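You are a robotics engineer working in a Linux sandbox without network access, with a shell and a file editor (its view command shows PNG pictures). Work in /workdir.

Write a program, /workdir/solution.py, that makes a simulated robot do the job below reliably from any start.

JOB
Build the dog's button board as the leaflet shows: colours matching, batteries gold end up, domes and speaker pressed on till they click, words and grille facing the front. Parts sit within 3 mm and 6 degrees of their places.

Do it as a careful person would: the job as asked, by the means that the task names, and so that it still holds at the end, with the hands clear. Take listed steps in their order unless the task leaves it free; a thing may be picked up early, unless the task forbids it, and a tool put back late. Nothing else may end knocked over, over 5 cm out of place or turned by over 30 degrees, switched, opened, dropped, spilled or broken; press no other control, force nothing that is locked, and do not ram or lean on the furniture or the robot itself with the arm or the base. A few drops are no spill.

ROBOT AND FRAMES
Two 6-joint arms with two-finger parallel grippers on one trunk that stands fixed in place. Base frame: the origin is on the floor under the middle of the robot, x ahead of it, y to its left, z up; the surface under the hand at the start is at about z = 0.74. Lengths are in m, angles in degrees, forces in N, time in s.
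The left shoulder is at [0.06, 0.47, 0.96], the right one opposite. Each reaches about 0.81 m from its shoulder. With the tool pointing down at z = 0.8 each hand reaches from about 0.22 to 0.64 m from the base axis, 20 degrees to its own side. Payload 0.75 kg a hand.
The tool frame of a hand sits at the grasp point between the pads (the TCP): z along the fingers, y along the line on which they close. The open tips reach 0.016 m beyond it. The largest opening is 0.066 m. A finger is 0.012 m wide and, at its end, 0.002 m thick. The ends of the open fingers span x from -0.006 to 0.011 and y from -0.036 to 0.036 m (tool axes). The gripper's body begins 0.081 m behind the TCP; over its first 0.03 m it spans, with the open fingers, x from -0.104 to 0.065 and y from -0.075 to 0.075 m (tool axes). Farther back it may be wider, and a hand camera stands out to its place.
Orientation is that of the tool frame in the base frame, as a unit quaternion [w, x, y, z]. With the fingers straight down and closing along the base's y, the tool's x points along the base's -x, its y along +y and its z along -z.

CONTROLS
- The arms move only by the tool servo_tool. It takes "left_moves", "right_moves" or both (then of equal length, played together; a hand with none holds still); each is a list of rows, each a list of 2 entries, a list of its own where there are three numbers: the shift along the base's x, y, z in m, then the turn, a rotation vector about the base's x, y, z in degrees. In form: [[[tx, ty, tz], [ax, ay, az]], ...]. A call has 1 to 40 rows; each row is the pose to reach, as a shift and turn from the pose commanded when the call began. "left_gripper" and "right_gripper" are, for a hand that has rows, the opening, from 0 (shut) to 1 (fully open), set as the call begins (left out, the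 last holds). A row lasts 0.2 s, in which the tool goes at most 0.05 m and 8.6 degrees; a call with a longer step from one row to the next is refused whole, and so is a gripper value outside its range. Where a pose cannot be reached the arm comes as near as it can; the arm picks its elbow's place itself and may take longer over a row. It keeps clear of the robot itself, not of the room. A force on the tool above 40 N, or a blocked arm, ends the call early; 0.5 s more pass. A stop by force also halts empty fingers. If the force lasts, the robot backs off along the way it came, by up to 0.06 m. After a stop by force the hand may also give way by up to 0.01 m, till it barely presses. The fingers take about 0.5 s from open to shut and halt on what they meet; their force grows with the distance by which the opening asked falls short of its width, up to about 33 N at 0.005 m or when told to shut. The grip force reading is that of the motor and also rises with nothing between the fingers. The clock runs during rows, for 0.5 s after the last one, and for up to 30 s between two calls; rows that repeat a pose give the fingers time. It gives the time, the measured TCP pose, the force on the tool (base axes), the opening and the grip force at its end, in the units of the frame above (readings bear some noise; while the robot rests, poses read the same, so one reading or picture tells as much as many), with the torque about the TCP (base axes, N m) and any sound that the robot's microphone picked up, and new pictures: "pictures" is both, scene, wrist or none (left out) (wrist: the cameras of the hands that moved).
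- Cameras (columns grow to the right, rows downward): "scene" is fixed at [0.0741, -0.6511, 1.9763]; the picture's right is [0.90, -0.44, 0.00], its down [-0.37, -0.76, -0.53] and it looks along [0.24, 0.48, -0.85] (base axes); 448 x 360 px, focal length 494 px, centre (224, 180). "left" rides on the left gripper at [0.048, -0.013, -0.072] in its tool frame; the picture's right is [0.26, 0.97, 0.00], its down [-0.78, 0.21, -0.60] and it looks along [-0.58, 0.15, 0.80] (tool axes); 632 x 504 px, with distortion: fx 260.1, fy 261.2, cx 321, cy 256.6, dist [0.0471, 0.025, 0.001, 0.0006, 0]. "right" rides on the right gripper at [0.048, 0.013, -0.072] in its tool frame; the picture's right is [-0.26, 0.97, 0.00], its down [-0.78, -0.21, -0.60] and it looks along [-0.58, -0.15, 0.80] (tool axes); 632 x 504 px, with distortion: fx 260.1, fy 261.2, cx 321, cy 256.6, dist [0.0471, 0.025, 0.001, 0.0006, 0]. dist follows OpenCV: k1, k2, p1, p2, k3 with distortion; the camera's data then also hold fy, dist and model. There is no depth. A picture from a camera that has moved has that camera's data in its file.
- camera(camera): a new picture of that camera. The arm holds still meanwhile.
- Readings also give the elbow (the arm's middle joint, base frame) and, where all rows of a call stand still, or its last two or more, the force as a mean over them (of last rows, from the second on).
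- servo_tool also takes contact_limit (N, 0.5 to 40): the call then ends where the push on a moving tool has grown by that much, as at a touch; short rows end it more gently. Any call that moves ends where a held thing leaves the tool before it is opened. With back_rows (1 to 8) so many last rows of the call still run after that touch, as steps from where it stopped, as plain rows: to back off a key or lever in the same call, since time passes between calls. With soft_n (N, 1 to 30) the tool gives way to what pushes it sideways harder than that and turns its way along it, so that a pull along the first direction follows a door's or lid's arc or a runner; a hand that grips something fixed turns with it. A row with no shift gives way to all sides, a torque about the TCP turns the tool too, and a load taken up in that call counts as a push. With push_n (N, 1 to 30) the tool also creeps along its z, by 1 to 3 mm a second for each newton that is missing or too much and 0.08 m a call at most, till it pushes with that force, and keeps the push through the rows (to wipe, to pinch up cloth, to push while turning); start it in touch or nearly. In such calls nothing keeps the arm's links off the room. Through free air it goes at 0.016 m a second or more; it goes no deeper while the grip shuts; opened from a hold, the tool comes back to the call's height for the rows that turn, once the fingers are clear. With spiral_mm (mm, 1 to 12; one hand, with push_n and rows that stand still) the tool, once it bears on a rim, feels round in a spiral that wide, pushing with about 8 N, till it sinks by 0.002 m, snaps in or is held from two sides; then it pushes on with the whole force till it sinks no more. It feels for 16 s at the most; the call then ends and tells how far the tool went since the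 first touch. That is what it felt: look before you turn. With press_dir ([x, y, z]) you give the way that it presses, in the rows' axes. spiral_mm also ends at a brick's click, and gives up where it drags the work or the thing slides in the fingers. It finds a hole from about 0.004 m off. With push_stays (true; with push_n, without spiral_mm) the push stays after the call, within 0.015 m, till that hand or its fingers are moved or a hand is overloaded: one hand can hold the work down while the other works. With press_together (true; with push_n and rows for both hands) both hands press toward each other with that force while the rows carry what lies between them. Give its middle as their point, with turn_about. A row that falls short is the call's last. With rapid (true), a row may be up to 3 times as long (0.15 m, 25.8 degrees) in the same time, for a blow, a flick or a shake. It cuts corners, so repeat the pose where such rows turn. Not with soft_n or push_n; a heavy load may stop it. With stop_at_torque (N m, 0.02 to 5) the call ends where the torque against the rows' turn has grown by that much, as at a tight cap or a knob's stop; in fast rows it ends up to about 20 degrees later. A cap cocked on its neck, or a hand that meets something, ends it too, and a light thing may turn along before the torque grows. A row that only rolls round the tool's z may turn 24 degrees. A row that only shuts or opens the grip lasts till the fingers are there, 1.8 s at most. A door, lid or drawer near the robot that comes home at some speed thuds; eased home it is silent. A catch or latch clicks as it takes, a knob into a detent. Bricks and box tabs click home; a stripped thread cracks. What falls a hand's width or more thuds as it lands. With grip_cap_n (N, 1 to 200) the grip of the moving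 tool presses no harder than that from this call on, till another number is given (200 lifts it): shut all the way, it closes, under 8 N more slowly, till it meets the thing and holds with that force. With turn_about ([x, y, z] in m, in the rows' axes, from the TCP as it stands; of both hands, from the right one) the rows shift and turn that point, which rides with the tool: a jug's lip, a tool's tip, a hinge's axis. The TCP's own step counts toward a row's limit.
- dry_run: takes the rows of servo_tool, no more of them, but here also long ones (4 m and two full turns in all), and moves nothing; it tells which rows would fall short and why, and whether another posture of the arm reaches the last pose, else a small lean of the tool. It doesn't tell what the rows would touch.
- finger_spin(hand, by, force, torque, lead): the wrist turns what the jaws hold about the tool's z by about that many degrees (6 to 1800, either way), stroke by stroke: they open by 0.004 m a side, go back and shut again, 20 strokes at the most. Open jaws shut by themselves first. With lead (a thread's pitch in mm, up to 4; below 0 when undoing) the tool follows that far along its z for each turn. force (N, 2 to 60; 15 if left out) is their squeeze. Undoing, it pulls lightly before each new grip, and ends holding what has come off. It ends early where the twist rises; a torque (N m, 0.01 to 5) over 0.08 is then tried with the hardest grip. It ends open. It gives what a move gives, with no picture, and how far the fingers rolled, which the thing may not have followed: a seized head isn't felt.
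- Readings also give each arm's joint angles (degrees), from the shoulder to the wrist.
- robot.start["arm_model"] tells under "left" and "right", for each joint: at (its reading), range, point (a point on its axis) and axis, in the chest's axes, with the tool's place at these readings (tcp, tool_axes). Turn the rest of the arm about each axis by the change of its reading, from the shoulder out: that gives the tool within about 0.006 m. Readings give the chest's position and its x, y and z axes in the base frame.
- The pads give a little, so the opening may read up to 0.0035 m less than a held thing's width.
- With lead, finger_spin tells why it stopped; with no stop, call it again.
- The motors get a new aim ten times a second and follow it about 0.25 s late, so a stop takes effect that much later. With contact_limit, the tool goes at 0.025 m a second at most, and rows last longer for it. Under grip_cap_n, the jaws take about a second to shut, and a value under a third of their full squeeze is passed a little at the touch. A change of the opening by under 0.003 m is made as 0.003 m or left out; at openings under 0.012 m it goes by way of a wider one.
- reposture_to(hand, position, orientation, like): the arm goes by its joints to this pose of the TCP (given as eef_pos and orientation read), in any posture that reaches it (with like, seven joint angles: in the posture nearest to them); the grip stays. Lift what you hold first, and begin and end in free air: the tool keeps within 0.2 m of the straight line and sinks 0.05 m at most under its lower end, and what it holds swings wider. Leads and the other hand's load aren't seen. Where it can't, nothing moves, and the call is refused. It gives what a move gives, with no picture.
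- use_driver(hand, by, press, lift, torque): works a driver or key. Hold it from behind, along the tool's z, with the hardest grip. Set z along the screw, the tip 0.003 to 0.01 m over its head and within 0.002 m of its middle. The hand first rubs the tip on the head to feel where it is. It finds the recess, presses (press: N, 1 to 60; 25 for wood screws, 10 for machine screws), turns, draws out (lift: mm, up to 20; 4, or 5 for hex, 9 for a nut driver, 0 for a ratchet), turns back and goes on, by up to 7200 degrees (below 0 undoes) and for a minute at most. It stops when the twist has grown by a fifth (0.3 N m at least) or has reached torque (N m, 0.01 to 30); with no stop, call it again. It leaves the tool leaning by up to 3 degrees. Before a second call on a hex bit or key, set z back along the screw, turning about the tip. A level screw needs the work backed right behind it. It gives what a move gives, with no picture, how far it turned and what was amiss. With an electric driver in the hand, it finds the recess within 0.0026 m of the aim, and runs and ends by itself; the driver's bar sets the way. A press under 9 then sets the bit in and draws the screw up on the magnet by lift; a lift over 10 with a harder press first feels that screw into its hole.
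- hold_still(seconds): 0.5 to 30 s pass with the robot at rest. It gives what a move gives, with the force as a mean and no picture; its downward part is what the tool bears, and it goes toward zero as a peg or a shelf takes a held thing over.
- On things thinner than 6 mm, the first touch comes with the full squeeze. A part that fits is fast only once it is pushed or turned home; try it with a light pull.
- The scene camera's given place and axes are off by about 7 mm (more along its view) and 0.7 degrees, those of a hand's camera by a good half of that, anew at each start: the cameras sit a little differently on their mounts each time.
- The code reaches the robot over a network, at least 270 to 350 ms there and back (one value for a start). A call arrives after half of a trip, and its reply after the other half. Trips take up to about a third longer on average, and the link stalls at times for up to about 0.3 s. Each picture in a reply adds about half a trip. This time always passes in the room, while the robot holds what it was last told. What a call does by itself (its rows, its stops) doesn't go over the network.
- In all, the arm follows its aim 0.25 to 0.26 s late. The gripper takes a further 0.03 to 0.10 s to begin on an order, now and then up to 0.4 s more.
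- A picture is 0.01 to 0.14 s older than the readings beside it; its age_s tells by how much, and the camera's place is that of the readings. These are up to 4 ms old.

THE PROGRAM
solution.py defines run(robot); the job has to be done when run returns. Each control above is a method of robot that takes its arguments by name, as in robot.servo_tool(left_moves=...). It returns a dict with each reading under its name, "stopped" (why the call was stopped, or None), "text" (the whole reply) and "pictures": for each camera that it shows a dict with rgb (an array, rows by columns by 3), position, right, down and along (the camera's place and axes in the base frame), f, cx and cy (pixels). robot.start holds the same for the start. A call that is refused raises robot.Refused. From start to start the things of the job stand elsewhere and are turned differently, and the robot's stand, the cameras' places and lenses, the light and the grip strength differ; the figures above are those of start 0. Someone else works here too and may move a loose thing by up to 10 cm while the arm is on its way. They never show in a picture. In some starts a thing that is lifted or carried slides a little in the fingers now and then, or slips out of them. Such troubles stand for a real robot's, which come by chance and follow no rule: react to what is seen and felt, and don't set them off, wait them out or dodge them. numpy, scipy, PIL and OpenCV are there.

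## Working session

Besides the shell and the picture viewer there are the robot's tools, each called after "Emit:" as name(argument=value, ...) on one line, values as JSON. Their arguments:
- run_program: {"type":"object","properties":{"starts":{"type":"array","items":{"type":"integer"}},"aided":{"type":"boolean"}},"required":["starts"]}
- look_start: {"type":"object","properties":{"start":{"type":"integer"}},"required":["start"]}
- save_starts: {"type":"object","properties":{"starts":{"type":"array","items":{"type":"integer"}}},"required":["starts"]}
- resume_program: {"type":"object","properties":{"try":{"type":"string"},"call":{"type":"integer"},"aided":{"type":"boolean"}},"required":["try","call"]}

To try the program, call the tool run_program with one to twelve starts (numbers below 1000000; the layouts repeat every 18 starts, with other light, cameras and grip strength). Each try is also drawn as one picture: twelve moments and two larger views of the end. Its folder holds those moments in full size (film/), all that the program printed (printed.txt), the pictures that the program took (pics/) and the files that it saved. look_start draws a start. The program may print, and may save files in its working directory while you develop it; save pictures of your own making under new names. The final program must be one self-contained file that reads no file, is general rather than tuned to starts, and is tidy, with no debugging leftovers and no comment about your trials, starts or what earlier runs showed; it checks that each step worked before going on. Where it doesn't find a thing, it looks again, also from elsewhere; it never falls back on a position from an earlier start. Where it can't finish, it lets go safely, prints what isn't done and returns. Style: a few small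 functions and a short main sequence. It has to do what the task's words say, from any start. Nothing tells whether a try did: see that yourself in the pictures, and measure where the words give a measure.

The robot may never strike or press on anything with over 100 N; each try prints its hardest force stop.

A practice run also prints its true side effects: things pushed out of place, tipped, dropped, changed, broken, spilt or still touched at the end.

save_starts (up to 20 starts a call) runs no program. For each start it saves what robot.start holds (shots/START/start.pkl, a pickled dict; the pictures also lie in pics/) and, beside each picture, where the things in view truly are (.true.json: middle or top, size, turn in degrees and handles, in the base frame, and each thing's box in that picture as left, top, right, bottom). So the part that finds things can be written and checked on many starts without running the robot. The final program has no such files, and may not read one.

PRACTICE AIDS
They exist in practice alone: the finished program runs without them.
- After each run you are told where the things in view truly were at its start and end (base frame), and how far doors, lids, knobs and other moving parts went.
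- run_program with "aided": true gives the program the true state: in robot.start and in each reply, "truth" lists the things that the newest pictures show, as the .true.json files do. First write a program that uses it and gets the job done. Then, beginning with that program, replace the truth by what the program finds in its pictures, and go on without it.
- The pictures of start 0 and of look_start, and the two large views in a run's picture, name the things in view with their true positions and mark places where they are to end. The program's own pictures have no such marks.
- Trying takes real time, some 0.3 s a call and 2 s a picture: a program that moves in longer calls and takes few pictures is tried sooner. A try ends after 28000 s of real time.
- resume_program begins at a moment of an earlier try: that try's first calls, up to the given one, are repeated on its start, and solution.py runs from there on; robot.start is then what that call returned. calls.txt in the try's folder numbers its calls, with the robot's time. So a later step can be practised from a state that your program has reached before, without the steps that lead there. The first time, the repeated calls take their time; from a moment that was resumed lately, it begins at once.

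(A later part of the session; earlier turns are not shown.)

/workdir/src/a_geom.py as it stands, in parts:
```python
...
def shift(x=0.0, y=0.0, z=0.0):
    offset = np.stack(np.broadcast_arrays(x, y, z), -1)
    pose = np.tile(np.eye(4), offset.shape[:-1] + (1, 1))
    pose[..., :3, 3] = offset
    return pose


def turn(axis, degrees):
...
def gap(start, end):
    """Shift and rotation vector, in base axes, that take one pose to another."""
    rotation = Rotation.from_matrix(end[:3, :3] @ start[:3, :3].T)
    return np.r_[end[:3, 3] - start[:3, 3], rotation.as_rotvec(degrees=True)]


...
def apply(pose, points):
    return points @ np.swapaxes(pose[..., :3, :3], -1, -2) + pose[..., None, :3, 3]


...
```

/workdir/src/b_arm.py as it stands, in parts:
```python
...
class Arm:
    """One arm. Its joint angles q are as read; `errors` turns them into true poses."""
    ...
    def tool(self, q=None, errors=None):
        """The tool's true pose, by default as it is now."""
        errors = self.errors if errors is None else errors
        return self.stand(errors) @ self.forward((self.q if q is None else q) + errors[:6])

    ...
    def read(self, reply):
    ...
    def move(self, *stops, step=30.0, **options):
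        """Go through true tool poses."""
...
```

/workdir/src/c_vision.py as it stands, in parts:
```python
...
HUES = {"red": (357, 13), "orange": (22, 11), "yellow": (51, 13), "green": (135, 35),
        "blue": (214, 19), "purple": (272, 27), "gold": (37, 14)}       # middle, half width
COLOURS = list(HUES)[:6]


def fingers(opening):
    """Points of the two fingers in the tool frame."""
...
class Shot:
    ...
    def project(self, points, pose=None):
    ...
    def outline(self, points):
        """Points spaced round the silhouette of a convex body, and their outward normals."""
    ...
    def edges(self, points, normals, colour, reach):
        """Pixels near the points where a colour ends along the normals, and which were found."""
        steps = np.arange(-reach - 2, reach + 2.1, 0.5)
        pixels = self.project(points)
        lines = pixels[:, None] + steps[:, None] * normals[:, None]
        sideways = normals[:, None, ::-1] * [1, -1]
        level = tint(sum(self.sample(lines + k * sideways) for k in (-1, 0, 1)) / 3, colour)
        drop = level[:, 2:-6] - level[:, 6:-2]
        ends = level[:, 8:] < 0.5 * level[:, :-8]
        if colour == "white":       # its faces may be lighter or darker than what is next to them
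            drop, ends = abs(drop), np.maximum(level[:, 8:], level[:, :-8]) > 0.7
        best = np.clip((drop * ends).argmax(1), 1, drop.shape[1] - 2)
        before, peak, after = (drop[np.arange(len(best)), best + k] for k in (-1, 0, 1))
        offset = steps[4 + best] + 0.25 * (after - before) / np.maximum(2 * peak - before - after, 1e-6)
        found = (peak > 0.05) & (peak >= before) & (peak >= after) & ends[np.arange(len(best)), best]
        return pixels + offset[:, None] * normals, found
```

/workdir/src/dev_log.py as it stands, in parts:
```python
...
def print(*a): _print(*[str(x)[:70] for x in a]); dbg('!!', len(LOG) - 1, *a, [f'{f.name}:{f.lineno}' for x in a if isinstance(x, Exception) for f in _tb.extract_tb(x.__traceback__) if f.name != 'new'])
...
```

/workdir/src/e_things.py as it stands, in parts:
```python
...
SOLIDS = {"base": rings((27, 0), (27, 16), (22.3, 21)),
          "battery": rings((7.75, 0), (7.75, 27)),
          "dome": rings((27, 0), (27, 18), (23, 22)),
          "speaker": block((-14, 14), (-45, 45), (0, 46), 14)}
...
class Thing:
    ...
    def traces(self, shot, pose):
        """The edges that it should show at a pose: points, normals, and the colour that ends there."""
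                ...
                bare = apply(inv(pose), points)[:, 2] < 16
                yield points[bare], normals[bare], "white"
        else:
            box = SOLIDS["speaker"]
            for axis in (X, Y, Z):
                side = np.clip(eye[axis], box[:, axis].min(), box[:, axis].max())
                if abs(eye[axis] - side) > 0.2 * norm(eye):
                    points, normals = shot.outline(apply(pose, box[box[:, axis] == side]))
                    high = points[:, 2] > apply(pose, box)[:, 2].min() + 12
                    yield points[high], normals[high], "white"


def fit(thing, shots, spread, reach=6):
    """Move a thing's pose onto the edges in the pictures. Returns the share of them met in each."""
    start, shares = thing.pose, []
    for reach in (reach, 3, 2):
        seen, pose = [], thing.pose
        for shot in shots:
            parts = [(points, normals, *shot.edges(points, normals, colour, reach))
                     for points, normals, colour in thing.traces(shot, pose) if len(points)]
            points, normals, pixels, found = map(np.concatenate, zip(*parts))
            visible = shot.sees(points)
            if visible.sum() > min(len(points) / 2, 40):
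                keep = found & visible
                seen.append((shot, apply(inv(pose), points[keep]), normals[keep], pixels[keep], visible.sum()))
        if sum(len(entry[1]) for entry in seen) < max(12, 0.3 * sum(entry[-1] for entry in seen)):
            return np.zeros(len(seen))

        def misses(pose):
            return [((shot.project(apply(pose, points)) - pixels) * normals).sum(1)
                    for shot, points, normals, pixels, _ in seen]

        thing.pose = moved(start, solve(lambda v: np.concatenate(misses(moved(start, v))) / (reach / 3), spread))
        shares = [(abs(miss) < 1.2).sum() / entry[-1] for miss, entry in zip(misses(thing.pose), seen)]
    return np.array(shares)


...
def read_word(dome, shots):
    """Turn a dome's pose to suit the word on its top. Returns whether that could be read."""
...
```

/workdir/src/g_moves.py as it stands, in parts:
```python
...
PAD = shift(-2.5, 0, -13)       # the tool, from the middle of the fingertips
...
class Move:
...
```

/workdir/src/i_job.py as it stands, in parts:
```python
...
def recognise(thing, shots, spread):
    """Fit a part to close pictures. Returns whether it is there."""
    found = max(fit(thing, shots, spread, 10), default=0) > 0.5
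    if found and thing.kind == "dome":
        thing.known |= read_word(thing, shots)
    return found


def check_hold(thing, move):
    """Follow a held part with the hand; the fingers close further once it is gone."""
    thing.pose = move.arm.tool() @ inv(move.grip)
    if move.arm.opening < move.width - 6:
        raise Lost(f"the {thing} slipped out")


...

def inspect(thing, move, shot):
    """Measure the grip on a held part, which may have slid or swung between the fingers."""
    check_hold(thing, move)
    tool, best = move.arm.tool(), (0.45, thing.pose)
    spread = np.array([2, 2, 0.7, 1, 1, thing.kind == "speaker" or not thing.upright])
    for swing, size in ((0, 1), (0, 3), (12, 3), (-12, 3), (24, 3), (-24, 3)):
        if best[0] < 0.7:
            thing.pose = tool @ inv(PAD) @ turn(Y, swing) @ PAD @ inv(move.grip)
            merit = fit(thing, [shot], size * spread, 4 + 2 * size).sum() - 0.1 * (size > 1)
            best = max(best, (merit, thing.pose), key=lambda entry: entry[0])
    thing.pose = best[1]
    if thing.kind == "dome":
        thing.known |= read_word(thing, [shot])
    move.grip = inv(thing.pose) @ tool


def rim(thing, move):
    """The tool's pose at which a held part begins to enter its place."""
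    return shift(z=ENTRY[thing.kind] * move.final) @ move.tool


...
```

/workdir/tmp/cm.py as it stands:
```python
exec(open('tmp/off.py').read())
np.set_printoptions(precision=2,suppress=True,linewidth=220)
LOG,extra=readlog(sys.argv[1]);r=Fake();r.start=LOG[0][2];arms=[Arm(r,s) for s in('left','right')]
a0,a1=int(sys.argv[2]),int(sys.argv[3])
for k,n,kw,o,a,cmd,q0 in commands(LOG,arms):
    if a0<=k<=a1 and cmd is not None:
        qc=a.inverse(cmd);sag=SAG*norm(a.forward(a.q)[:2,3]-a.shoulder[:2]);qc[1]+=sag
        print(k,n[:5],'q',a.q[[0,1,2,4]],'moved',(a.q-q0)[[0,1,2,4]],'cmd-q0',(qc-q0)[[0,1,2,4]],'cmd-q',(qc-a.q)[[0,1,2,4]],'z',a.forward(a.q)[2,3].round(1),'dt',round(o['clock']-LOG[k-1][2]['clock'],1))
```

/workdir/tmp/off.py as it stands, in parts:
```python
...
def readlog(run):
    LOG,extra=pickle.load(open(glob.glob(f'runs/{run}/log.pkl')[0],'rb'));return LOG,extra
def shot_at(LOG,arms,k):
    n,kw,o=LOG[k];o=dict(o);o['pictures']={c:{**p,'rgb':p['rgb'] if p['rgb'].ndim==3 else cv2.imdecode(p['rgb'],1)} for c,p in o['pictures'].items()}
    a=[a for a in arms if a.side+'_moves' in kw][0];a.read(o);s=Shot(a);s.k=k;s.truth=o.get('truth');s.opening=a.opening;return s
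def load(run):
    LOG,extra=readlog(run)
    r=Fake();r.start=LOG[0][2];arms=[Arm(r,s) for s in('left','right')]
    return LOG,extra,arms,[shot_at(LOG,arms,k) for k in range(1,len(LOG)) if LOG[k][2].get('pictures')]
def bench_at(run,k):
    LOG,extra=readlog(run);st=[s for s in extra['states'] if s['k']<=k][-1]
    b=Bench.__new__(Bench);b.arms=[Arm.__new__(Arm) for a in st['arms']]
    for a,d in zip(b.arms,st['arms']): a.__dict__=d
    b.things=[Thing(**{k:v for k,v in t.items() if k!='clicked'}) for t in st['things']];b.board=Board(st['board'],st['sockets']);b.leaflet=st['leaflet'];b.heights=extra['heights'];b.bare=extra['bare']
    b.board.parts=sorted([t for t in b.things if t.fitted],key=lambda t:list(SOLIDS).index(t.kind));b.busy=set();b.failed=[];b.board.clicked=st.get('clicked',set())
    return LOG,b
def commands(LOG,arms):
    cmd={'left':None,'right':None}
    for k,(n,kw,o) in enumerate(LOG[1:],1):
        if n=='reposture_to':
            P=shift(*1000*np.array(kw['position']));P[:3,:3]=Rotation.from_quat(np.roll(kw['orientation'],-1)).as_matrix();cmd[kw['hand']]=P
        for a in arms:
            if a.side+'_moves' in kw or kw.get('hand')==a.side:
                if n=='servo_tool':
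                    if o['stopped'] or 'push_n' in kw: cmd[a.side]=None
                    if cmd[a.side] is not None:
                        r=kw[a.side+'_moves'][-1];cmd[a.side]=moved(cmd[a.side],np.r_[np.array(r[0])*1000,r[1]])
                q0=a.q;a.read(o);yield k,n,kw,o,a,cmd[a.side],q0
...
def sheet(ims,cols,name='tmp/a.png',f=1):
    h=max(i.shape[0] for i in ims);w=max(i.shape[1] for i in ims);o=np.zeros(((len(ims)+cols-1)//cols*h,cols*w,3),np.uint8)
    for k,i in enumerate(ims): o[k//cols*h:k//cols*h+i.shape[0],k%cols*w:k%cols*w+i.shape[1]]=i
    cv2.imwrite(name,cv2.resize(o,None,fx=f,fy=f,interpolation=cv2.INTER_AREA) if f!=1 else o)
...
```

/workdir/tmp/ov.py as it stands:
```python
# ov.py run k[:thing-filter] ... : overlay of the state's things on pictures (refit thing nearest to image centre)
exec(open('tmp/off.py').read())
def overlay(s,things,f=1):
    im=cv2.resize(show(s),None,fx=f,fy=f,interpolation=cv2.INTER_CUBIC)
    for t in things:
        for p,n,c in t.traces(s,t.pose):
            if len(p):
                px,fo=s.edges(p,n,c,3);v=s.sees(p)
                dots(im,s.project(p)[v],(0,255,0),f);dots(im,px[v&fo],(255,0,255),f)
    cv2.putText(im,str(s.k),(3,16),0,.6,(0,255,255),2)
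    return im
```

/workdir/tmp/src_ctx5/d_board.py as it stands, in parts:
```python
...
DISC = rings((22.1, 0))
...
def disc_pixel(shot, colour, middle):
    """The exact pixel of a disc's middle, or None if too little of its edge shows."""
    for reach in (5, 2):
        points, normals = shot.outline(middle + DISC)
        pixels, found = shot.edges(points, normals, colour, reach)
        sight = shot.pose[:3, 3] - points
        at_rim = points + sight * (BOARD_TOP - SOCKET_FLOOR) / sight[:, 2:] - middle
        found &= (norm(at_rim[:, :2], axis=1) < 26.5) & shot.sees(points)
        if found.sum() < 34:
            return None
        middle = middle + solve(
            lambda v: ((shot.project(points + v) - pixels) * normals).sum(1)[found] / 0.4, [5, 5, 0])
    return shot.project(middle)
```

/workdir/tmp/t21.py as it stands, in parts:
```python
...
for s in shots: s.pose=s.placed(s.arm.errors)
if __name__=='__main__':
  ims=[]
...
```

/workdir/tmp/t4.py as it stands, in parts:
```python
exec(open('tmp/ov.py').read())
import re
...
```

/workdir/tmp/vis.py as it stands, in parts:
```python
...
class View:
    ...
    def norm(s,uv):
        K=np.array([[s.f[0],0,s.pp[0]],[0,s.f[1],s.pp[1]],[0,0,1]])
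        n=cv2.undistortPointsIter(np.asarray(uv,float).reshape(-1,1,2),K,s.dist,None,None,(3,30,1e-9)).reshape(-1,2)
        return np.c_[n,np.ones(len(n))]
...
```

View /workdir/tmp/a.png

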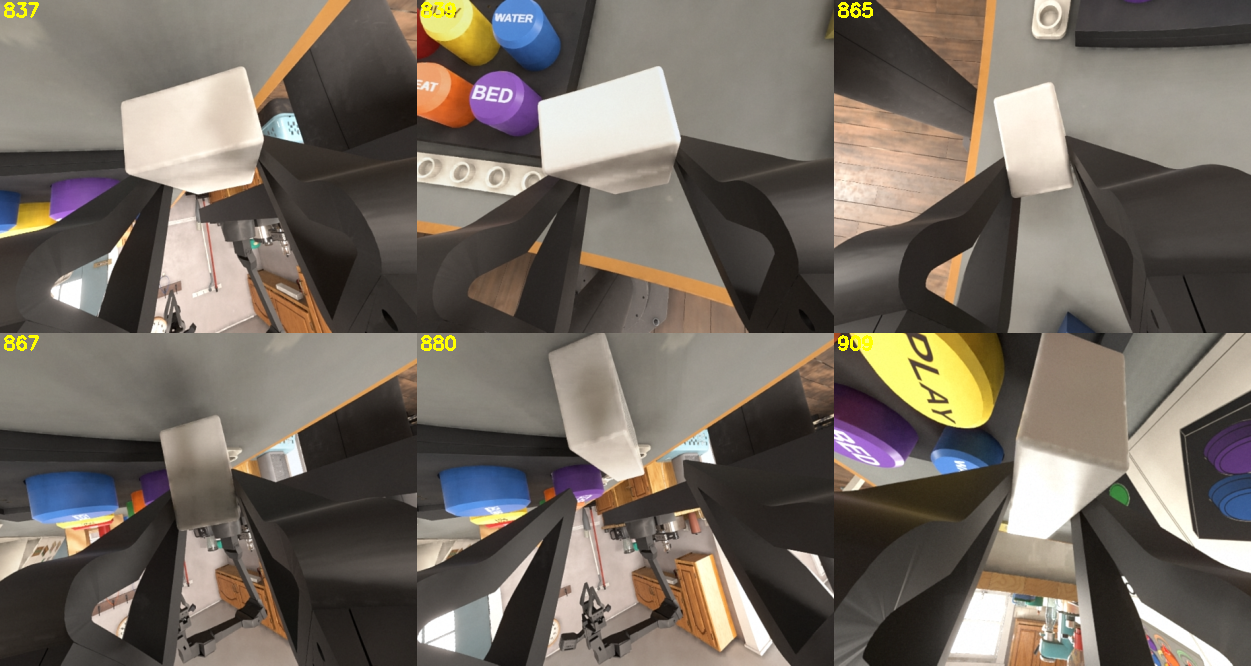

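```bash
cd /workdir && cat > tmp/t6.py <<'EOF'
# in-hand pictures of each move: t6.py kind run... ; yields (thing with predicted pose, shot)
exec(open('tmp/ov.py').read())
def inhand(run,kind):
    LOG,extra=readlog(run);ks=[s['k'] for s in extra['states']]
    for k0,k1 in zip(ks,ks[1:]):
        g=[k for k in range(k0+1,k1+1) if LOG[k][0]=='servo_tool' and 0 in (LOG[k][1].get('left_gripper'),LOG[k][1].get('right_gripper'))]
        P=[k for k in range(k0+1,k1+1) if LOG[k][2].get('pictures')]
        if not g or not P or P[0]>g[0]: continue
        g=g[0];st=[s for s in extra['states'] if s['k']==k0][0]
        arms=[Arm.__new__(Arm) for a in st['arms']]
        for a,d in zip(arms,st['arms']): a.__dict__=copy(d);a.mounts=list(a.mounts)
        s=shot_at(LOG,arms,P[0]);a=s.arm;a.read(LOG[g][2]);tool=a.tool()
        if a.opening<5: continue
        T=[Thing(**{k:v for k,v in t.items() if k!='clicked'}) for t in st['things'] if not t['fitted']]
        t=min(T,key=lambda t:norm(t.middle-(tool@inv(PAD))[:3,3]))
        if t.kind!=kind: continue
        recognise(t,[s],t.freedom*[1,1,0,0,0,1]);held=inv(tool)@t.pose
        held[1,3]-=apply(held,SOLIDS[kind].mean(0)[None])[0,1] if kind=='speaker' else 0
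        w=a.opening
        for k in [k for k in P if k>g][:2]:
            s=shot_at(LOG,arms,k)
            if abs(a.opening-w)<3: yield replace(t,pose=a.tool()@held),s
if __name__=='__main__' and len(sys.argv)>2:
    ims=[]
    for run in sys.argv[2:]:
        for t,s in inhand(run,sys.argv[1]):
            p=t.pose;r=fit(t,[s],(2,2,.7,1,1,1),6);print(run,s.k,r*100,gap(p,t.pose));ims.append(overlay(s,[t])[0:330,140:460])
    sheet(ims,4)
EOF
python3 tmp/t6.py speaker 020_start2 020_start0 018_start7
```

```text
020_start2 837 [71.4] [-0.6  0.2  0.2 -0.2 -0.4 -0. ]
020_start2 839 [0.] [0. 0. 0. 0. 0. 0.]
020_start2 865 [39.1] [ 0.4 -0.3 -0.2  0.1  0.3 -0.5]
020_start2 867 [54.5] [-0.7 -0.4 -0.2  0.5 -0.1 -0.2]
020_start2 907 [56.1] [ 1.5 -1.8 -0.5 -0.4 -0.4 -0.2]
020_start2 909 [53.8] [-0.7 -1.3  0.5 -0.6  0.2 -0.6]
020_start0 853 [88.4] [ 0.6 -0.1 -2.2 -0.1  0.4 -0.3]
020_start0 855 [100.] [ 0.7 -0.8  0.1  0.2  0.4  0.5]
020_start0 881 [97.5] [ 0.9 -0.2 -0.9  0.   0.4 -0.4]
020_start0 884 [82.8] [-0.5 -0.9  0.8 -1.2  0.6 -0.3]
018_start7 941 [87.3] [-0.2 -2.1 -0.8  0.2  0.5  0.4]
018_start7 943 [93.5] [ 0.5 -1.3 -0.6 -0.1  0.2  0.5]
```

View /workdir/tmp/a.png

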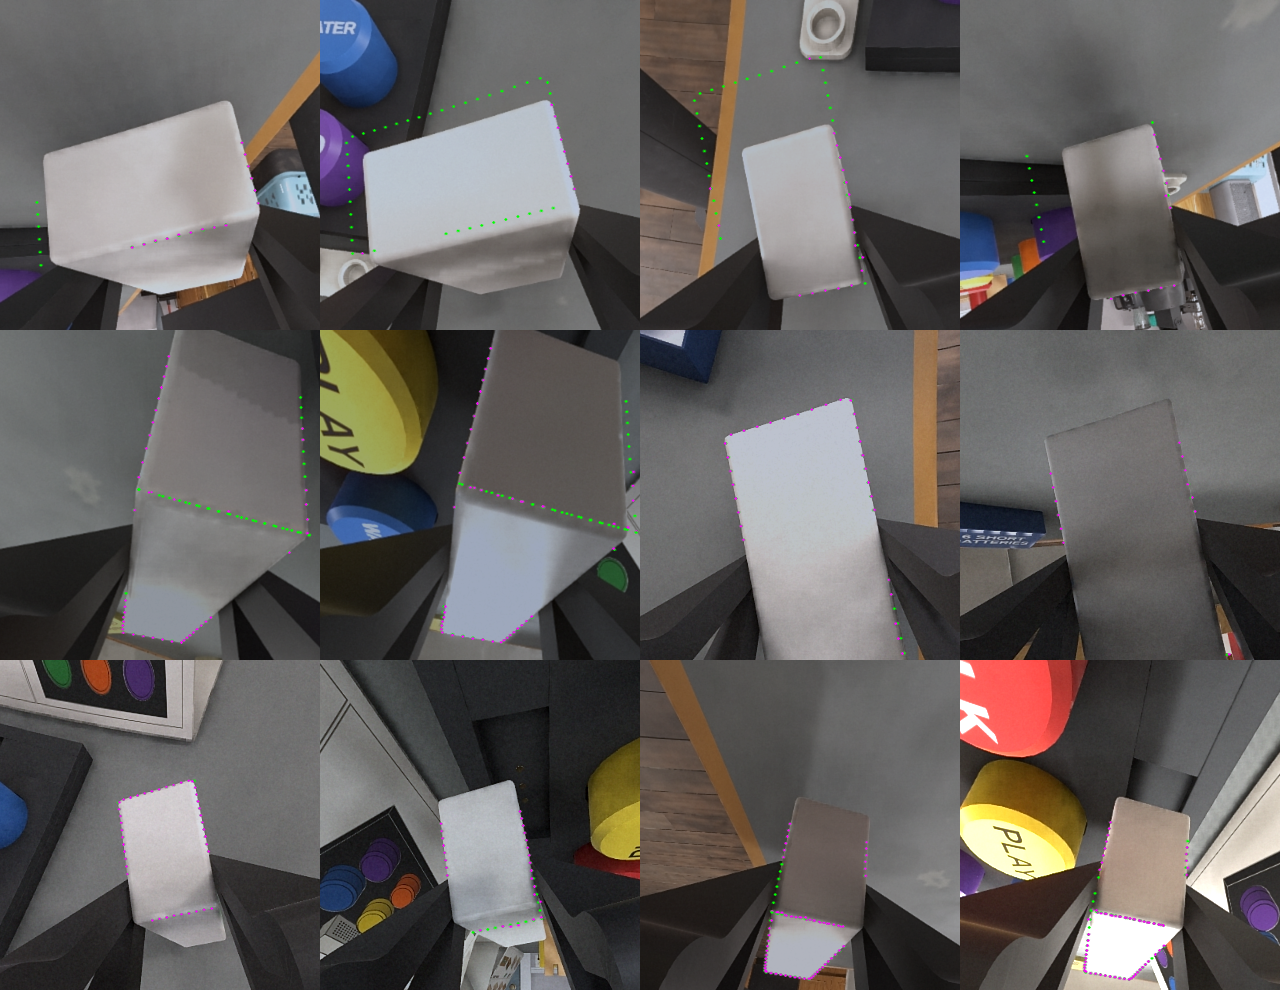

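```bash
cd /workdir && cat > tmp/t7.py <<'EOF'
exec(open('tmp/t6.py').read().split("if __name__")[0])
for run in sys.argv[2:]:
    for t,s in inhand(run,sys.argv[1]):
        T=[x for x in s.truth or [] if sys.argv[1] in x['name']]
        if T:
            x=min(T,key=lambda x:norm(np.array(x['centre'])*1000-t.middle));c=np.array(x['centre'])*1000
            print(run,s.k,t.middle,c,'true-pred in tool',s.arm.tool(s.q)[:3,:3].T@(c-t.middle),'held',apply(inv(s.arm.tool(s.q)),t.middle)[0],{k:v for k,v in x.items() if k not in('name','centre','box')})
        else: print(run,s.k,'no truth',[x['name'] for x in s.truth or []][-3:])
EOF
python3 tmp/t7.py speaker 020_start2 020_start0 | cut -c1-250; python3 - <<'EOF'
import pickle
LOG,_=pickle.load(open('/workdir/runs/020_start2/log.pkl','rb'))
for k,(n,kw,o) in enumerate(LOG):
    if k>810 and o.get('pictures'):
        print(k,[(t['centre'],t.get('size'),t.get('yaw_deg',t.get('turn'))) for t in o.get('truth') or [] if 'speaker' in t['name']],end='; ')
EOF
```

```text
020_start2 837 no truth ['yellow dome', 'blue dome', 'green dome']
020_start2 839 no truth ['yellow dome', 'blue dome', 'green dome']
020_start2 865 no truth ['yellow dome', 'blue dome', 'green dome']
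020_start2 867 no truth ['yellow dome', 'blue dome', 'green dome']
020_start2 907 no truth ['yellow dome', 'blue dome', 'green dome']
020_start2 909 no truth ['yellow dome', 'blue dome', 'green dome']
020_start0 853 no truth ['yellow dome', 'blue dome', 'green dome']
020_start0 855 no truth ['yellow dome', 'blue dome', 'green dome']
020_start0 881 no truth ['yellow dome', 'blue dome', 'green dome']
020_start0 884 no truth ['yellow dome', 'blue dome', 'green dome']
812 []; 815 []; 818 []; 820 []; 822 []; 824 []; 826 []; 828 []; 837 []; 839 []; 852 []; 854 []; 856 []; 865 []; 867 []; 880 []; 885 []; 887 []; 889 []; 891 []; 893 []; 895 []; 898 []; 907 []; 909 []; 927 []; 929 []; 931 []; 934 []; 937 []; 940 []; 
```

```bash
cd /workdir && python3 - <<'EOF'
def sub(f, a, b, n=1):
    s=open(f).read(); assert s.count(a)>=1, (f,a); open(f,'w').write(s.replace(a,b) if n==0 else s.replace(a,b,n))
f='src/e_things.py'
sub(f,'''            parts = [(points, normals, *shot.edges(points, normals, colour, reach))
                     for points, normals, colour in thing.traces(shot, pose) if len(points)]
''','''            parts = [shot.edges(*trace, reach) for trace in thing.traces(shot, pose) if len(trace[0])]
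''')
sub(f,'''                    high = points[:, 2] > apply(pose, box)[:, 2].min() + 12
''','''                    high = points[:, 2] > apply(pose, box)[:, 2].min() + 12 * (self.fitted or not self.perched)
''')
sub(f,'''        pixels, found = shot.edges''','''        pixels, found = shot.edges''') if False else None
sub('src/d_board.py','''        points, normals = shot.outline(middle + DISC)
        pixels, found = shot.edges(points, normals, colour, reach)
''','''        points, normals, pixels, found = shot.edges(*shot.outline(middle + DISC), colour, reach)
''')
f='src/c_vision.py'
sub(f,'''        """Pixels near the points where a colour ends along the normals, and which were found."""
        steps = np.arange(-reach - 2, reach + 2.1, 0.5)
        pixels = self.project(points)
''','''        """Look along the normals for where a colour ends, in longer steps at points close by.

        Returns the points, their normals in steps per pixel, the edges' pixels, and which were found.
        """
        steps = np.arange(-reach - 2, reach + 2.1, 0.5)
        zoom = np.maximum(NEAR / norm(points - self.pose[:3, 3], axis=1, keepdims=True), 1)
        pixels, normals = self.project(points), normals * zoom
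''')
sub(f,'''        return pixels + offset[:, None] * normals, found''','''        return points, normals / zoom ** 2, pixels + offset[:, None] * normals, found''')
sub(f,'''COLOURS = list(HUES)[:6]
''','''COLOURS = list(HUES)[:6]
NEAR = 110.0        # closer than this, a part's rounded edges are wider than a pixel
''')
sub('tmp/ov.py','px,fo=s.edges(p,n,c,3)','px,fo=s.edges(p,n,c,3)[2:]')
EOF
cat > tmp/t8.py <<'EOF'
exec(open('tmp/t6.py').read().split("if __name__")[0])
def insp(t,s):
    a=s.arm;a.q=s.q;a.opening=99;m=Move(a,inv(t.pose)@a.tool(),0,None,False,0);log=[]
    global fit
    old=fit
    def f(*x): r=old(*x);log.append(int(100*r.sum()));return r
    fit=f;p=t.pose;inspect(t,m,s);fit=old
    g=gap(inv(a.tool())@p,inv(m.grip));return log,g
ims=[];G=[]
for run in sys.argv[2:]:
    last=None
    for t,s in inhand(run,sys.argv[1]):
        log,g=insp(t,s);ims.append(overlay(s,[t])[0:330,140:460])
        if sys.argv[1]=='speaker' or len(log)>1 or abs(g).max()>2.5: print(run,s.k,log,g)
        if last and s.k-last[0]<5: G.append(g-last[1])
        last=s.k,g
G=np.array(G);print(len(G),'pair rms',np.sqrt((G**2).mean(0)).round(2).tolist(),'median',np.median(abs(G),0).round(2).tolist())
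sheet(ims[:12],4)
EOF
python3 tmp/t8.py speaker 020_start2 020_start0 018_start7 018_start10 017_start1
```

```text
020_start2 837 [39, 100] [-2.4  0.6  2.1  0.3 -0.5  0.1]
020_start2 839 [0, 100] [-4.4  0.3  1.6  0.7 -0.6  0.1]
020_start2 865 [36, 39, 0, 0, 48, 0] [-0. -0.  0. -0. -0. -0.]
020_start2 867 [0, 0, 0, 0, 0, 32] [-0. -0. -0. -0. -0. -0.]
020_start2 907 [75] [-1.8 -0.2  1.   0.3  0.2  0. ]
020_start2 909 [79] [-2.2 -0.6  1.2  0.3 -1.1  0.3]
020_start0 853 [95] [-1.3 -0.6  1.5 -0.8  0.3 -0.1]
020_start0 855 [89] [-0.6 -0.   0.5 -0.1 -0.4  0. ]
020_start0 881 [97] [-0.2  0.6  1.2 -0.1 -0.3  0.4]
020_start0 884 [91] [ 1.   0.4  0.7 -0.5 -1.   0.2]
018_start7 941 [91] [-0.7  0.3  1.1  0.3  0.1 -0.6]
018_start7 943 [96] [-0.3  0.6  0.8 -0.2 -0.1 -0.4]
018_start10 753 [82] [-0.7  0.4  0.8 -0.3  0.3  0.6]
018_start10 755 [87] [-0.3  0.4 -0.2 -0.4 -0.5  0.2]
017_start1 732 [87] [-1.2 -0.6  0.7  0.5  0.4  0.9]
017_start1 734 [93] [-0.6 -0.2  0.6  0.4  0.6  1. ]
8 pair rms [0.94, 0.33, 0.57, 0.37, 0.65, 0.2] median [0.52, 0.28, 0.4, 0.22, 0.44, 0.12]
```

View /workdir/tmp/a.png

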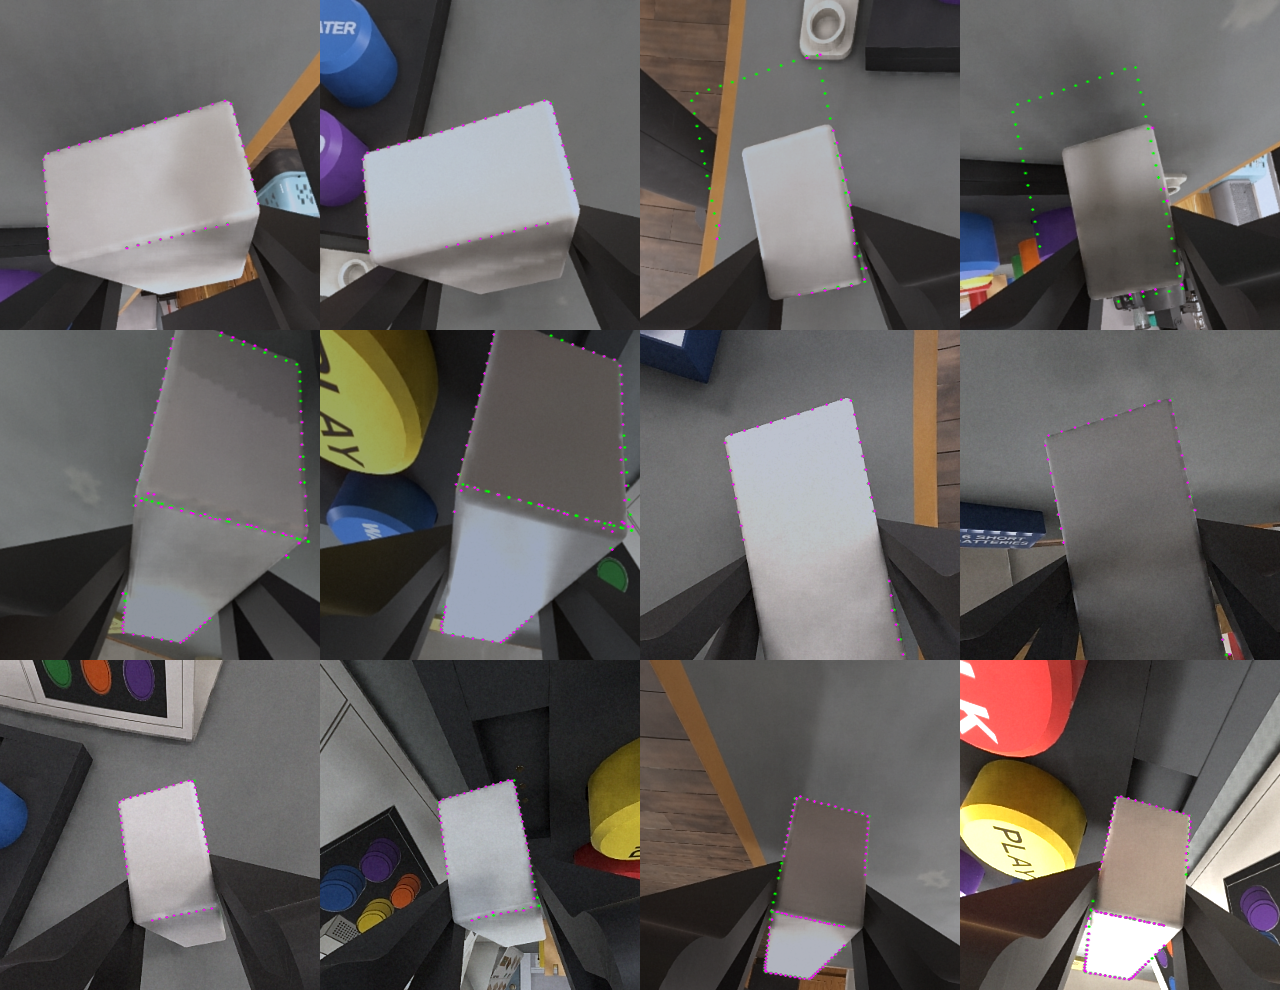

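```bash
cd /workdir && cat > tmp/t9.py <<'EOF'
exec(open('tmp/t6.py').read().split("if __name__")[0])
LOG,b=bench_at('020_start2',854);t=[t for t in b.things if t.kind=='speaker'][0];ims=[]
for k in (852,854,856):
    s=shot_at(LOG,b.arms,k);u=replace(t);print(k,fit(u,[s],(6,6,0,0,0,10),10),gap(t.pose,u.pose),s.q);u2=replace(t);print(fit(u2,[s],(6,6,6,3,3,10),10),gap(t.pose,u2.pose));ims.append(cv2.resize(overlay(s,[u]),None,fx=.66,fy=.66))
sheet(ims,3)
for t,s in inhand('020_start2','speaker'):
    if s.k in(865,867):
        R=[];tool=s.arm.tool(s.q);held=inv(tool)@t.pose;print('q',s.q,'open',s.opening)
        for x,z,a in product(range(-18,19,6),range(-18,19,6),(-24,-12,0,12,24)):
            u=replace(t,pose=tool@shift(x,0,z)@inv(PAD)@turn(Y,a)@PAD@held);r=fit(u,[s],(4,4,4,3,3,3),10).sum()
            P=PAD@inv(tool)@u.pose@inv(held)@inv(PAD);R.append((round(r,2),(x,z,a),gap(np.eye(4),P)))
        for r in sorted(R,key=lambda r:-r[0])[:6]: print(s.k,r)
EOF
python3 tmp/t9.py; python3 tmp/cm.py 020_start2 856 866 | cut -c1-150
```

```text
852 [0.6] [ 1.7  0.7  0.   0.  -0.  -0.5] [  58.2   20.3  127.6 -107.7   29.9  -44.8]
[0.9] [ 2.   1.  -1.9  0.3  0.6 -0. ]
854 [0.7] [-0. -0.  0.  0. -0.  0.] [  42.6   38.6   77.1    0.4   64.  -159.6]
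[0.9] [-0.   0.1 -1.5  0.6 -1.6 -0.1]
856 [0.8] [ 1.7  0.7  0.  -0.  -0.   0. ] [ 27.2  28.7 104.3  51.6  54.   60.2]
[0.9] [ 1.4  1.4 -1.4  0.4  0.   0. ]
q [ 27.2  31.4 103.5  52.1  53.1  58.8] open 27.099999999999998
856 servo q [ 27.24  28.7  104.25  54.05] moved [-0.    0.2   0.08 -0.02] cmd-q0 [-0.07  0.56  0.05 -0.06] cmd-q [-0.07  0.36 -0.03 -0.04] z 836.6 dt 
857 servo q [ 27.4   30.77 104.13  52.86] moved [ 0.16  2.08 -0.13 -1.19] cmd-q0 [-0.01  3.1  -0.61 -1.47] cmd-q [-0.17  1.02 -0.49 -0.28] z 821.6 dt 
858 repos q [ 27.38  31.57 104.11  52.26] moved [-0.02  0.8  -0.02 -0.6 ] cmd-q0 [-0.26  1.82 -0.44 -0.79] cmd-q [-0.24  1.02 -0.42 -0.19] z 815.6 dt 
859 repos q [ 27.39  32.42 104.01  51.71] moved [ 0.01  0.85 -0.1  -0.55] cmd-q0 [-0.24  1.84 -0.4  -0.69] cmd-q [-0.24  0.99 -0.3  -0.14] z 809.8 dt 
860 repos q [ 27.37  33.29 104.1   51.25] moved [-0.02  0.87  0.09 -0.46] cmd-q0 [-0.23  1.82 -0.56 -0.48] cmd-q [-0.21  0.95 -0.65 -0.03] z 803.0 dt 
861 repos q [ 27.34  34.08 104.    50.97] moved [-0.03  0.79 -0.1  -0.28] cmd-q0 [-0.18  1.78 -0.95 -0.35] cmd-q [-0.15  0.99 -0.84 -0.07] z 797.8 dt 
862 repos q [ 27.35  34.93 103.59  50.64] moved [ 0.01  0.86 -0.41 -0.33] cmd-q0 [-0.13  1.89 -1.14 -0.42] cmd-q [-0.14  1.03 -0.73 -0.09] z 792.8 dt 
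863 servo q [ 27.27  35.05 103.56  50.61] moved [-0.07  0.11 -0.03 -0.03] cmd-q0 [-0.07  0.43 -0.55 -0.  ] cmd-q [ 0.    0.32 -0.53  0.02] z 792.7 dt 
864 servo q [ 27.25  31.46 103.43  53.15] moved [-0.02 -3.59 -0.13  2.53] cmd-q0 [-0.06 -5.08 -0.17  2.59] cmd-q [-0.04 -1.5  -0.04  0.06] z 818.9 dt 
865 servo q [ 27.24  31.39 103.49  53.1 ] moved [-0.01 -0.06  0.06 -0.05] cmd-q0 [-0.   -0.9   0.05 -0.03] cmd-q [ 0.01 -0.83 -0.    0.02] z 819.0 dt 
866 servo q [27.01 55.2  64.32 79.71] moved [ -0.23  23.81 -39.17  26.61] cmd-q0 [ -0.35  24.35 -39.34  26.38] cmd-q [-0.12  0.55 -0.17 -0.23] z 806.0Traceback (most recent call last):
  File "/workdir/tmp/t9.py", line 10, in <module>
    u=replace(t,pose=tool@shift(x,0,z)@inv(PAD)@turn(Y,a)@PAD@held);r=fit(u,[s],(4,4,4,3,3,3),10).sum()
                                                                      ~~~^^^^^^^^^^^^^^^^^^^^^^^^
  File "<string>", line 571, in fit
ValueError: not enough values to unpack (expected 4, got 0)
```

View /workdir/tmp/a.png

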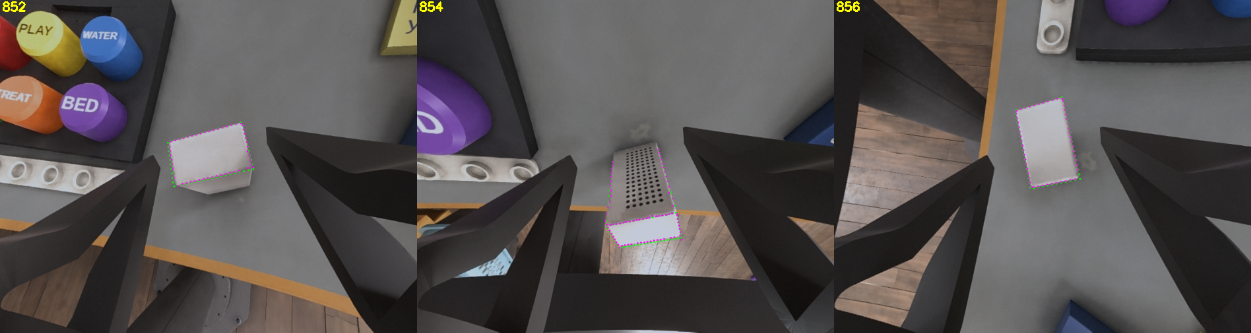

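```bash
cd /workdir && python3 - <<'EOF'
def sub(f, a, b, n=1):
    s=open(f).read(); assert s.count(a)>=1, (f,a); open(f,'w').write(s.replace(a,b) if n==0 else s.replace(a,b,n))
sub('src/e_things.py','''if len(trace[0])]
''','''if len(trace[0])]
            if not parts:
                continue
''')
EOF
python3 tmp/t9.py | tail -14
```

```text
q [ 27.2  31.4 103.5  52.1  53.1  58.8] open 27.099999999999998
865 (np.float64(0.95), (-18, 12, 0), array([-15.9,  -0.5,  13.3,   1.6,  -2.7,   0.3]))
865 (np.float64(0.95), (-12, 12, 0), array([-15.8,  -0.6,  13.7,   1.6,  -2.3,   0.4]))
865 (np.float64(0.93), (-18, 6, -12), array([-16.7,  -0.1,  11.2,   0.9,  -5.4,   0.2]))
865 (np.float64(0.89), (-18, 12, -12), array([-16.8,  -0.8,  11.4,   2.3,  -5.6,   0.4]))
865 (np.float64(0.87), (-18, 0, -12), array([-17.1,   0.1,   8.9,   0.5,  -7.8,   0.2]))
865 (np.float64(0.87), (-12, 6, 0), array([-15.8,  -0.4,  13.6,   1.5,  -2.2,   0.2]))
q [  27.    55.2   64.3   49.9   79.5 -123. ] open 27.099999999999998
867 (np.float64(0.92), (-12, 12, 0), array([-14.2,   0.4,  13.5,   1.3,  -2.5,   0.3]))
867 (np.float64(0.89), (-18, 18, -12), array([-15.8,  -0.5,  10.5,   2.8,  -8.1,   0.8]))
867 (np.float64(0.89), (-18, 18, 0), array([-14.2,   0.3,  13.4,   1.4,  -2.6,   0.3]))
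867 (np.float64(0.89), (-12, 18, 0), array([-14. ,   0. ,  14. ,   1.6,  -2. ,   0.7]))
867 (np.float64(0.84), (-6, 12, 0), array([-13.6,   0.4,  15. ,   0.3,  -0.6,   0.7]))
867 (np.float64(0.82), (-18, 12, -12), array([-14.9,   0.5,  11.6,   1.4,  -5.1,   0.1]))
```

```bash
cd /workdir && python3 - <<'EOF'
def sub(f, a, b, n=1):
    s=open(f).read(); assert s.count(a)>=1, (f,a); open(f,'w').write(s.replace(a,b) if n==0 else s.replace(a,b,n))
f='src/i_job.py'
s=open(f).read();a=s.index('def inspect(');b=s.index('def rim(')
s=s[:a]+'''def inspect(thing, move, shot):
    """Measure the grip on a held part, which may have slid or swung between the fingers."""
    check_hold(thing, move)
    tool, expected = move.arm.tool(), thing.pose
    spread = np.array([2, 2, 0.7, 1, 1, thing.kind == "speaker" or not thing.upright])
    share = fit(thing, [shot], spread).sum()
    best, pose = max(share + 0.15, 0.6), thing.pose if share > 0.45 else expected
    for x, z, swing in sorted(product((0, -8, 8, -16, 16), (0, 8, 16), (0, -18, 18)), key=norm):
        if best < 0.8:
            thing.pose = tool @ shift(x, 0, z) @ inv(PAD) @ turn(Y, swing) @ PAD @ inv(move.grip)
            share = fit(thing, [shot], 4 * (spread > 0), 10).sum()
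            best, pose = (share, thing.pose) if share > best else (best, pose)
    thing.pose, move.grip = pose, inv(pose) @ tool
    if thing.kind == "dome":
        thing.known |= read_word(thing, [shot])
        move.grip = inv(thing.pose) @ tool


'''+s[b:]
open(f,'w').write(s)
EOF
sed -i 's/print(run,s.k,log,g)/print(run,s.k,log[:1],len(log),max(log),g)/' tmp/t8.py
R="020_start2 020_start0 018_start7 018_start10 017_start1 018_start0"; for k in speaker base battery dome; do (python3 tmp/t8.py $k $R > tmp/o_$k.txt 2>&1 &) ; done; sleep 100; for k in speaker base battery dome; do echo $k; tail -22 tmp/o_$k.txt; done
```

```text
speaker
020_start2 837 [39] 2 100 [-2.4  0.6  2.1  0.3 -0.5  0.1]
020_start2 839 [0] 2 100 [-4.4  0.2  1.8  0.9 -0.5  0.2]
020_start2 865 [36] 13 91 [-16.9  -1.   14.1   1.7  -3.    0.2]
020_start2 867 [0] 27 89 [-14.9  -0.1  14.5   1.5  -2.4   0.6]
020_start2 907 [75] 1 75 [-1.8 -0.2  1.   0.3  0.2  0. ]
020_start2 909 [79] 1 79 [-2.2 -0.6  1.2  0.3 -1.1  0.3]
020_start0 853 [95] 1 95 [-1.3 -0.6  1.5 -0.8  0.3 -0.1]
020_start0 855 [89] 1 89 [-0.6 -0.   0.5 -0.1 -0.4  0. ]
020_start0 881 [97] 1 97 [-0.2  0.6  1.2 -0.1 -0.3  0.4]
020_start0 884 [91] 1 91 [ 1.   0.4  0.7 -0.5 -1.   0.2]
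018_start7 941 [91] 1 91 [-0.7  0.3  1.1  0.3  0.1 -0.6]
018_start7 943 [96] 1 96 [-0.3  0.6  0.8 -0.2 -0.1 -0.4]
018_start10 753 [82] 1 82 [-0.7  0.4  0.8 -0.3  0.3  0.6]
018_start10 755 [87] 1 87 [-0.3  0.4 -0.2 -0.4 -0.5  0.2]
017_start1 732 [87] 1 87 [-1.2 -0.6  0.7  0.5  0.4  0.9]
017_start1 734 [93] 1 93 [-0.6 -0.2  0.6  0.4  0.6  1. ]
8 pair rms [1.18, 0.47, 0.57, 0.41, 0.68, 0.23] median [0.69, 0.39, 0.35, 0.3, 0.62, 0.16]
base
020_start2 190 [92] 1 92 [ 0.1 -0.1 -1.5  1.2  2.7 -0.1]
020_start0 86 [89] 1 89 [-1.1 -0.6  2.9  0.1 -0.7 -0.1]
020_start0 88 [85] 1 85 [-1.2  0.   2.6 -0.4 -1.3  0.4]
018_start7 116 [69] 1 69 [ 0.3 -0.1  0.4 -0.2 -3.   0.2]
018_start7 118 [69] 1 69 [ 0.2  0.1  0.4 -0.1 -3.1  0. ]
018_start10 145 [80] 1 80 [-1.   0.  -0.1  0.6 -2.5 -0.2]
018_start0 85 [89] 1 89 [-1.4 -1.3  2.5  0.3 -0.6 -0.3]
018_start0 143 [68] 1 68 [-3.  -0.   0.7 -0.1 -1.1  0. ]
018_start0 145 [63] 46 71 [-2.5 -0.2 -0.   0.3 -1.3 -0.2]
37 pair rms [0.4, 0.41, 0.33, 0.33, 0.8, 0.2] median [0.26, 0.2, 0.18, 0.2, 0.48, 0.02]
battery
020_start0 334 [91] 1 91 [-2.5 -0.8  0.6 -0.1 -1.2  0. ]
018_start7 376 [93] 1 93 [-1.  -0.3  0.6 -0.2 -2.8  0.5]
018_start7 378 [97] 1 97 [-1.5 -0.1  0.6 -0.5 -2.6  0. ]
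018_start7 505 [41] 15 89 [ -8.6   2.8  -3.4  -4.9 -22.3   2.2]
018_start7 507 [40] 6 87 [ -6.7   0.9  -0.8  -0.6 -17.7   1.2]
018_start7 545 [90] 1 90 [ 0.1  0.6  0.   2.9 -2.5 -0.2]
018_start7 547 [97] 1 97 [-0.2  0.5  0.1  2.9 -2.3 -0.5]
018_start7 647 [46] 46 54 [-0.4  0.3 -0.6  0.3 -0.8 -0.1]
018_start10 293 [0] 46 73 [-14.6   3.4  17.6  -0.5  -8.9   0.7]
018_start10 316 [56] 46 56 [-2.9 -1.9  1.3 -0.4  0.3 -0.5]
018_start10 424 [97] 1 97 [-1.4 -2.6  0.9  0.3 -1.4 -0.1]
018_start10 486 [97] 1 97 [-2.8  1.   2.5  0.6 -1.4 -0.3]
018_start10 488 [96] 1 96 [-2.6  1.1  2.1  0.3 -1.  -0.2]
018_start0 417 [97] 1 97 [-2.9 -0.7 -0.2  0.2 -0.5 -0. ]
018_start0 419 [97] 1 97 [-2.8 -0.4 -0.8  0.3 -0.8 -0.1]
42 pair rms [2.14, 0.61, 2.74, 0.73, 1.79, 0.22] median [0.22, 0.2, 0.32, 0.22, 0.29, 0.04]
dome
020_start2 543 [83] 1 83 [-3.4 -0.2 -1.2 -0.1 -0.7 -0. ]
020_start2 545 [0] 2 100 [-3.8 -0.4 -2.5  0.6 -0.5  0.1]
020_start2 662 [95] 1 95 [-2.8  0.2  0.6 -0.3 -0.7  0.2]
020_start2 664 [91] 1 91 [-3.1 -0.1  1.2 -0.5 -1.6 -1.4]
020_start2 790 [0] 2 89 [-3.3 -0.3 -1.9  0.3 -0.4 -0.1]
020_start2 792 [58] 2 97 [-3.3 -0.6 -1.3  1.5 -0.7 -0.7]
018_start7 681 [0] 2 94 [ 2.5  0.   8.4  0.1 -1.1 -0. ]
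018_start0 624 [60] 46 60 [-1.2 -1.2 -0.7  0.4 -1.6  3.5]
018_start0 626 [54] 46 54 [-1.5 -1.  -0.7  0.4 -1.4  3.5]
018_start0 788 [57] 46 63 [ 0.1 -0.4 -0.5 -0.2 -1.1 -2.5]
018_start0 790 [54] 46 63 [ 0.4 -0.3 -0.4 -0.9 -1.  -2.9]
018_start0 870 [45] 46 60 [ -1.7   0.1   0.6   0.7 -14.4  -3.4]
018_start0 872 [44] 46 59 [-0. -0.  0. -0. -0.  0.]
018_start0 920 [50] 46 63 [-0.4  0.4 -0.3 -1.6 -1.3 -3.2]
018_start0 922 [48] 46 59 [-0.5  0.1 -0.2 -1.  -1.1 -2.8]
018_start0 967 [53] 46 69 [  4.5  -0.3  -2.6   2.4 -17.2  -0.8]
018_start0 969 [58] 46 59 [ 0.9 -1.8  0.2  1.   0.1 -0.3]
53 pair rms [0.7, 0.36, 1.26, 0.54, 3.14, 0.65] median [0.23, 0.22, 0.21, 0.27, 0.35, 0.1]
```

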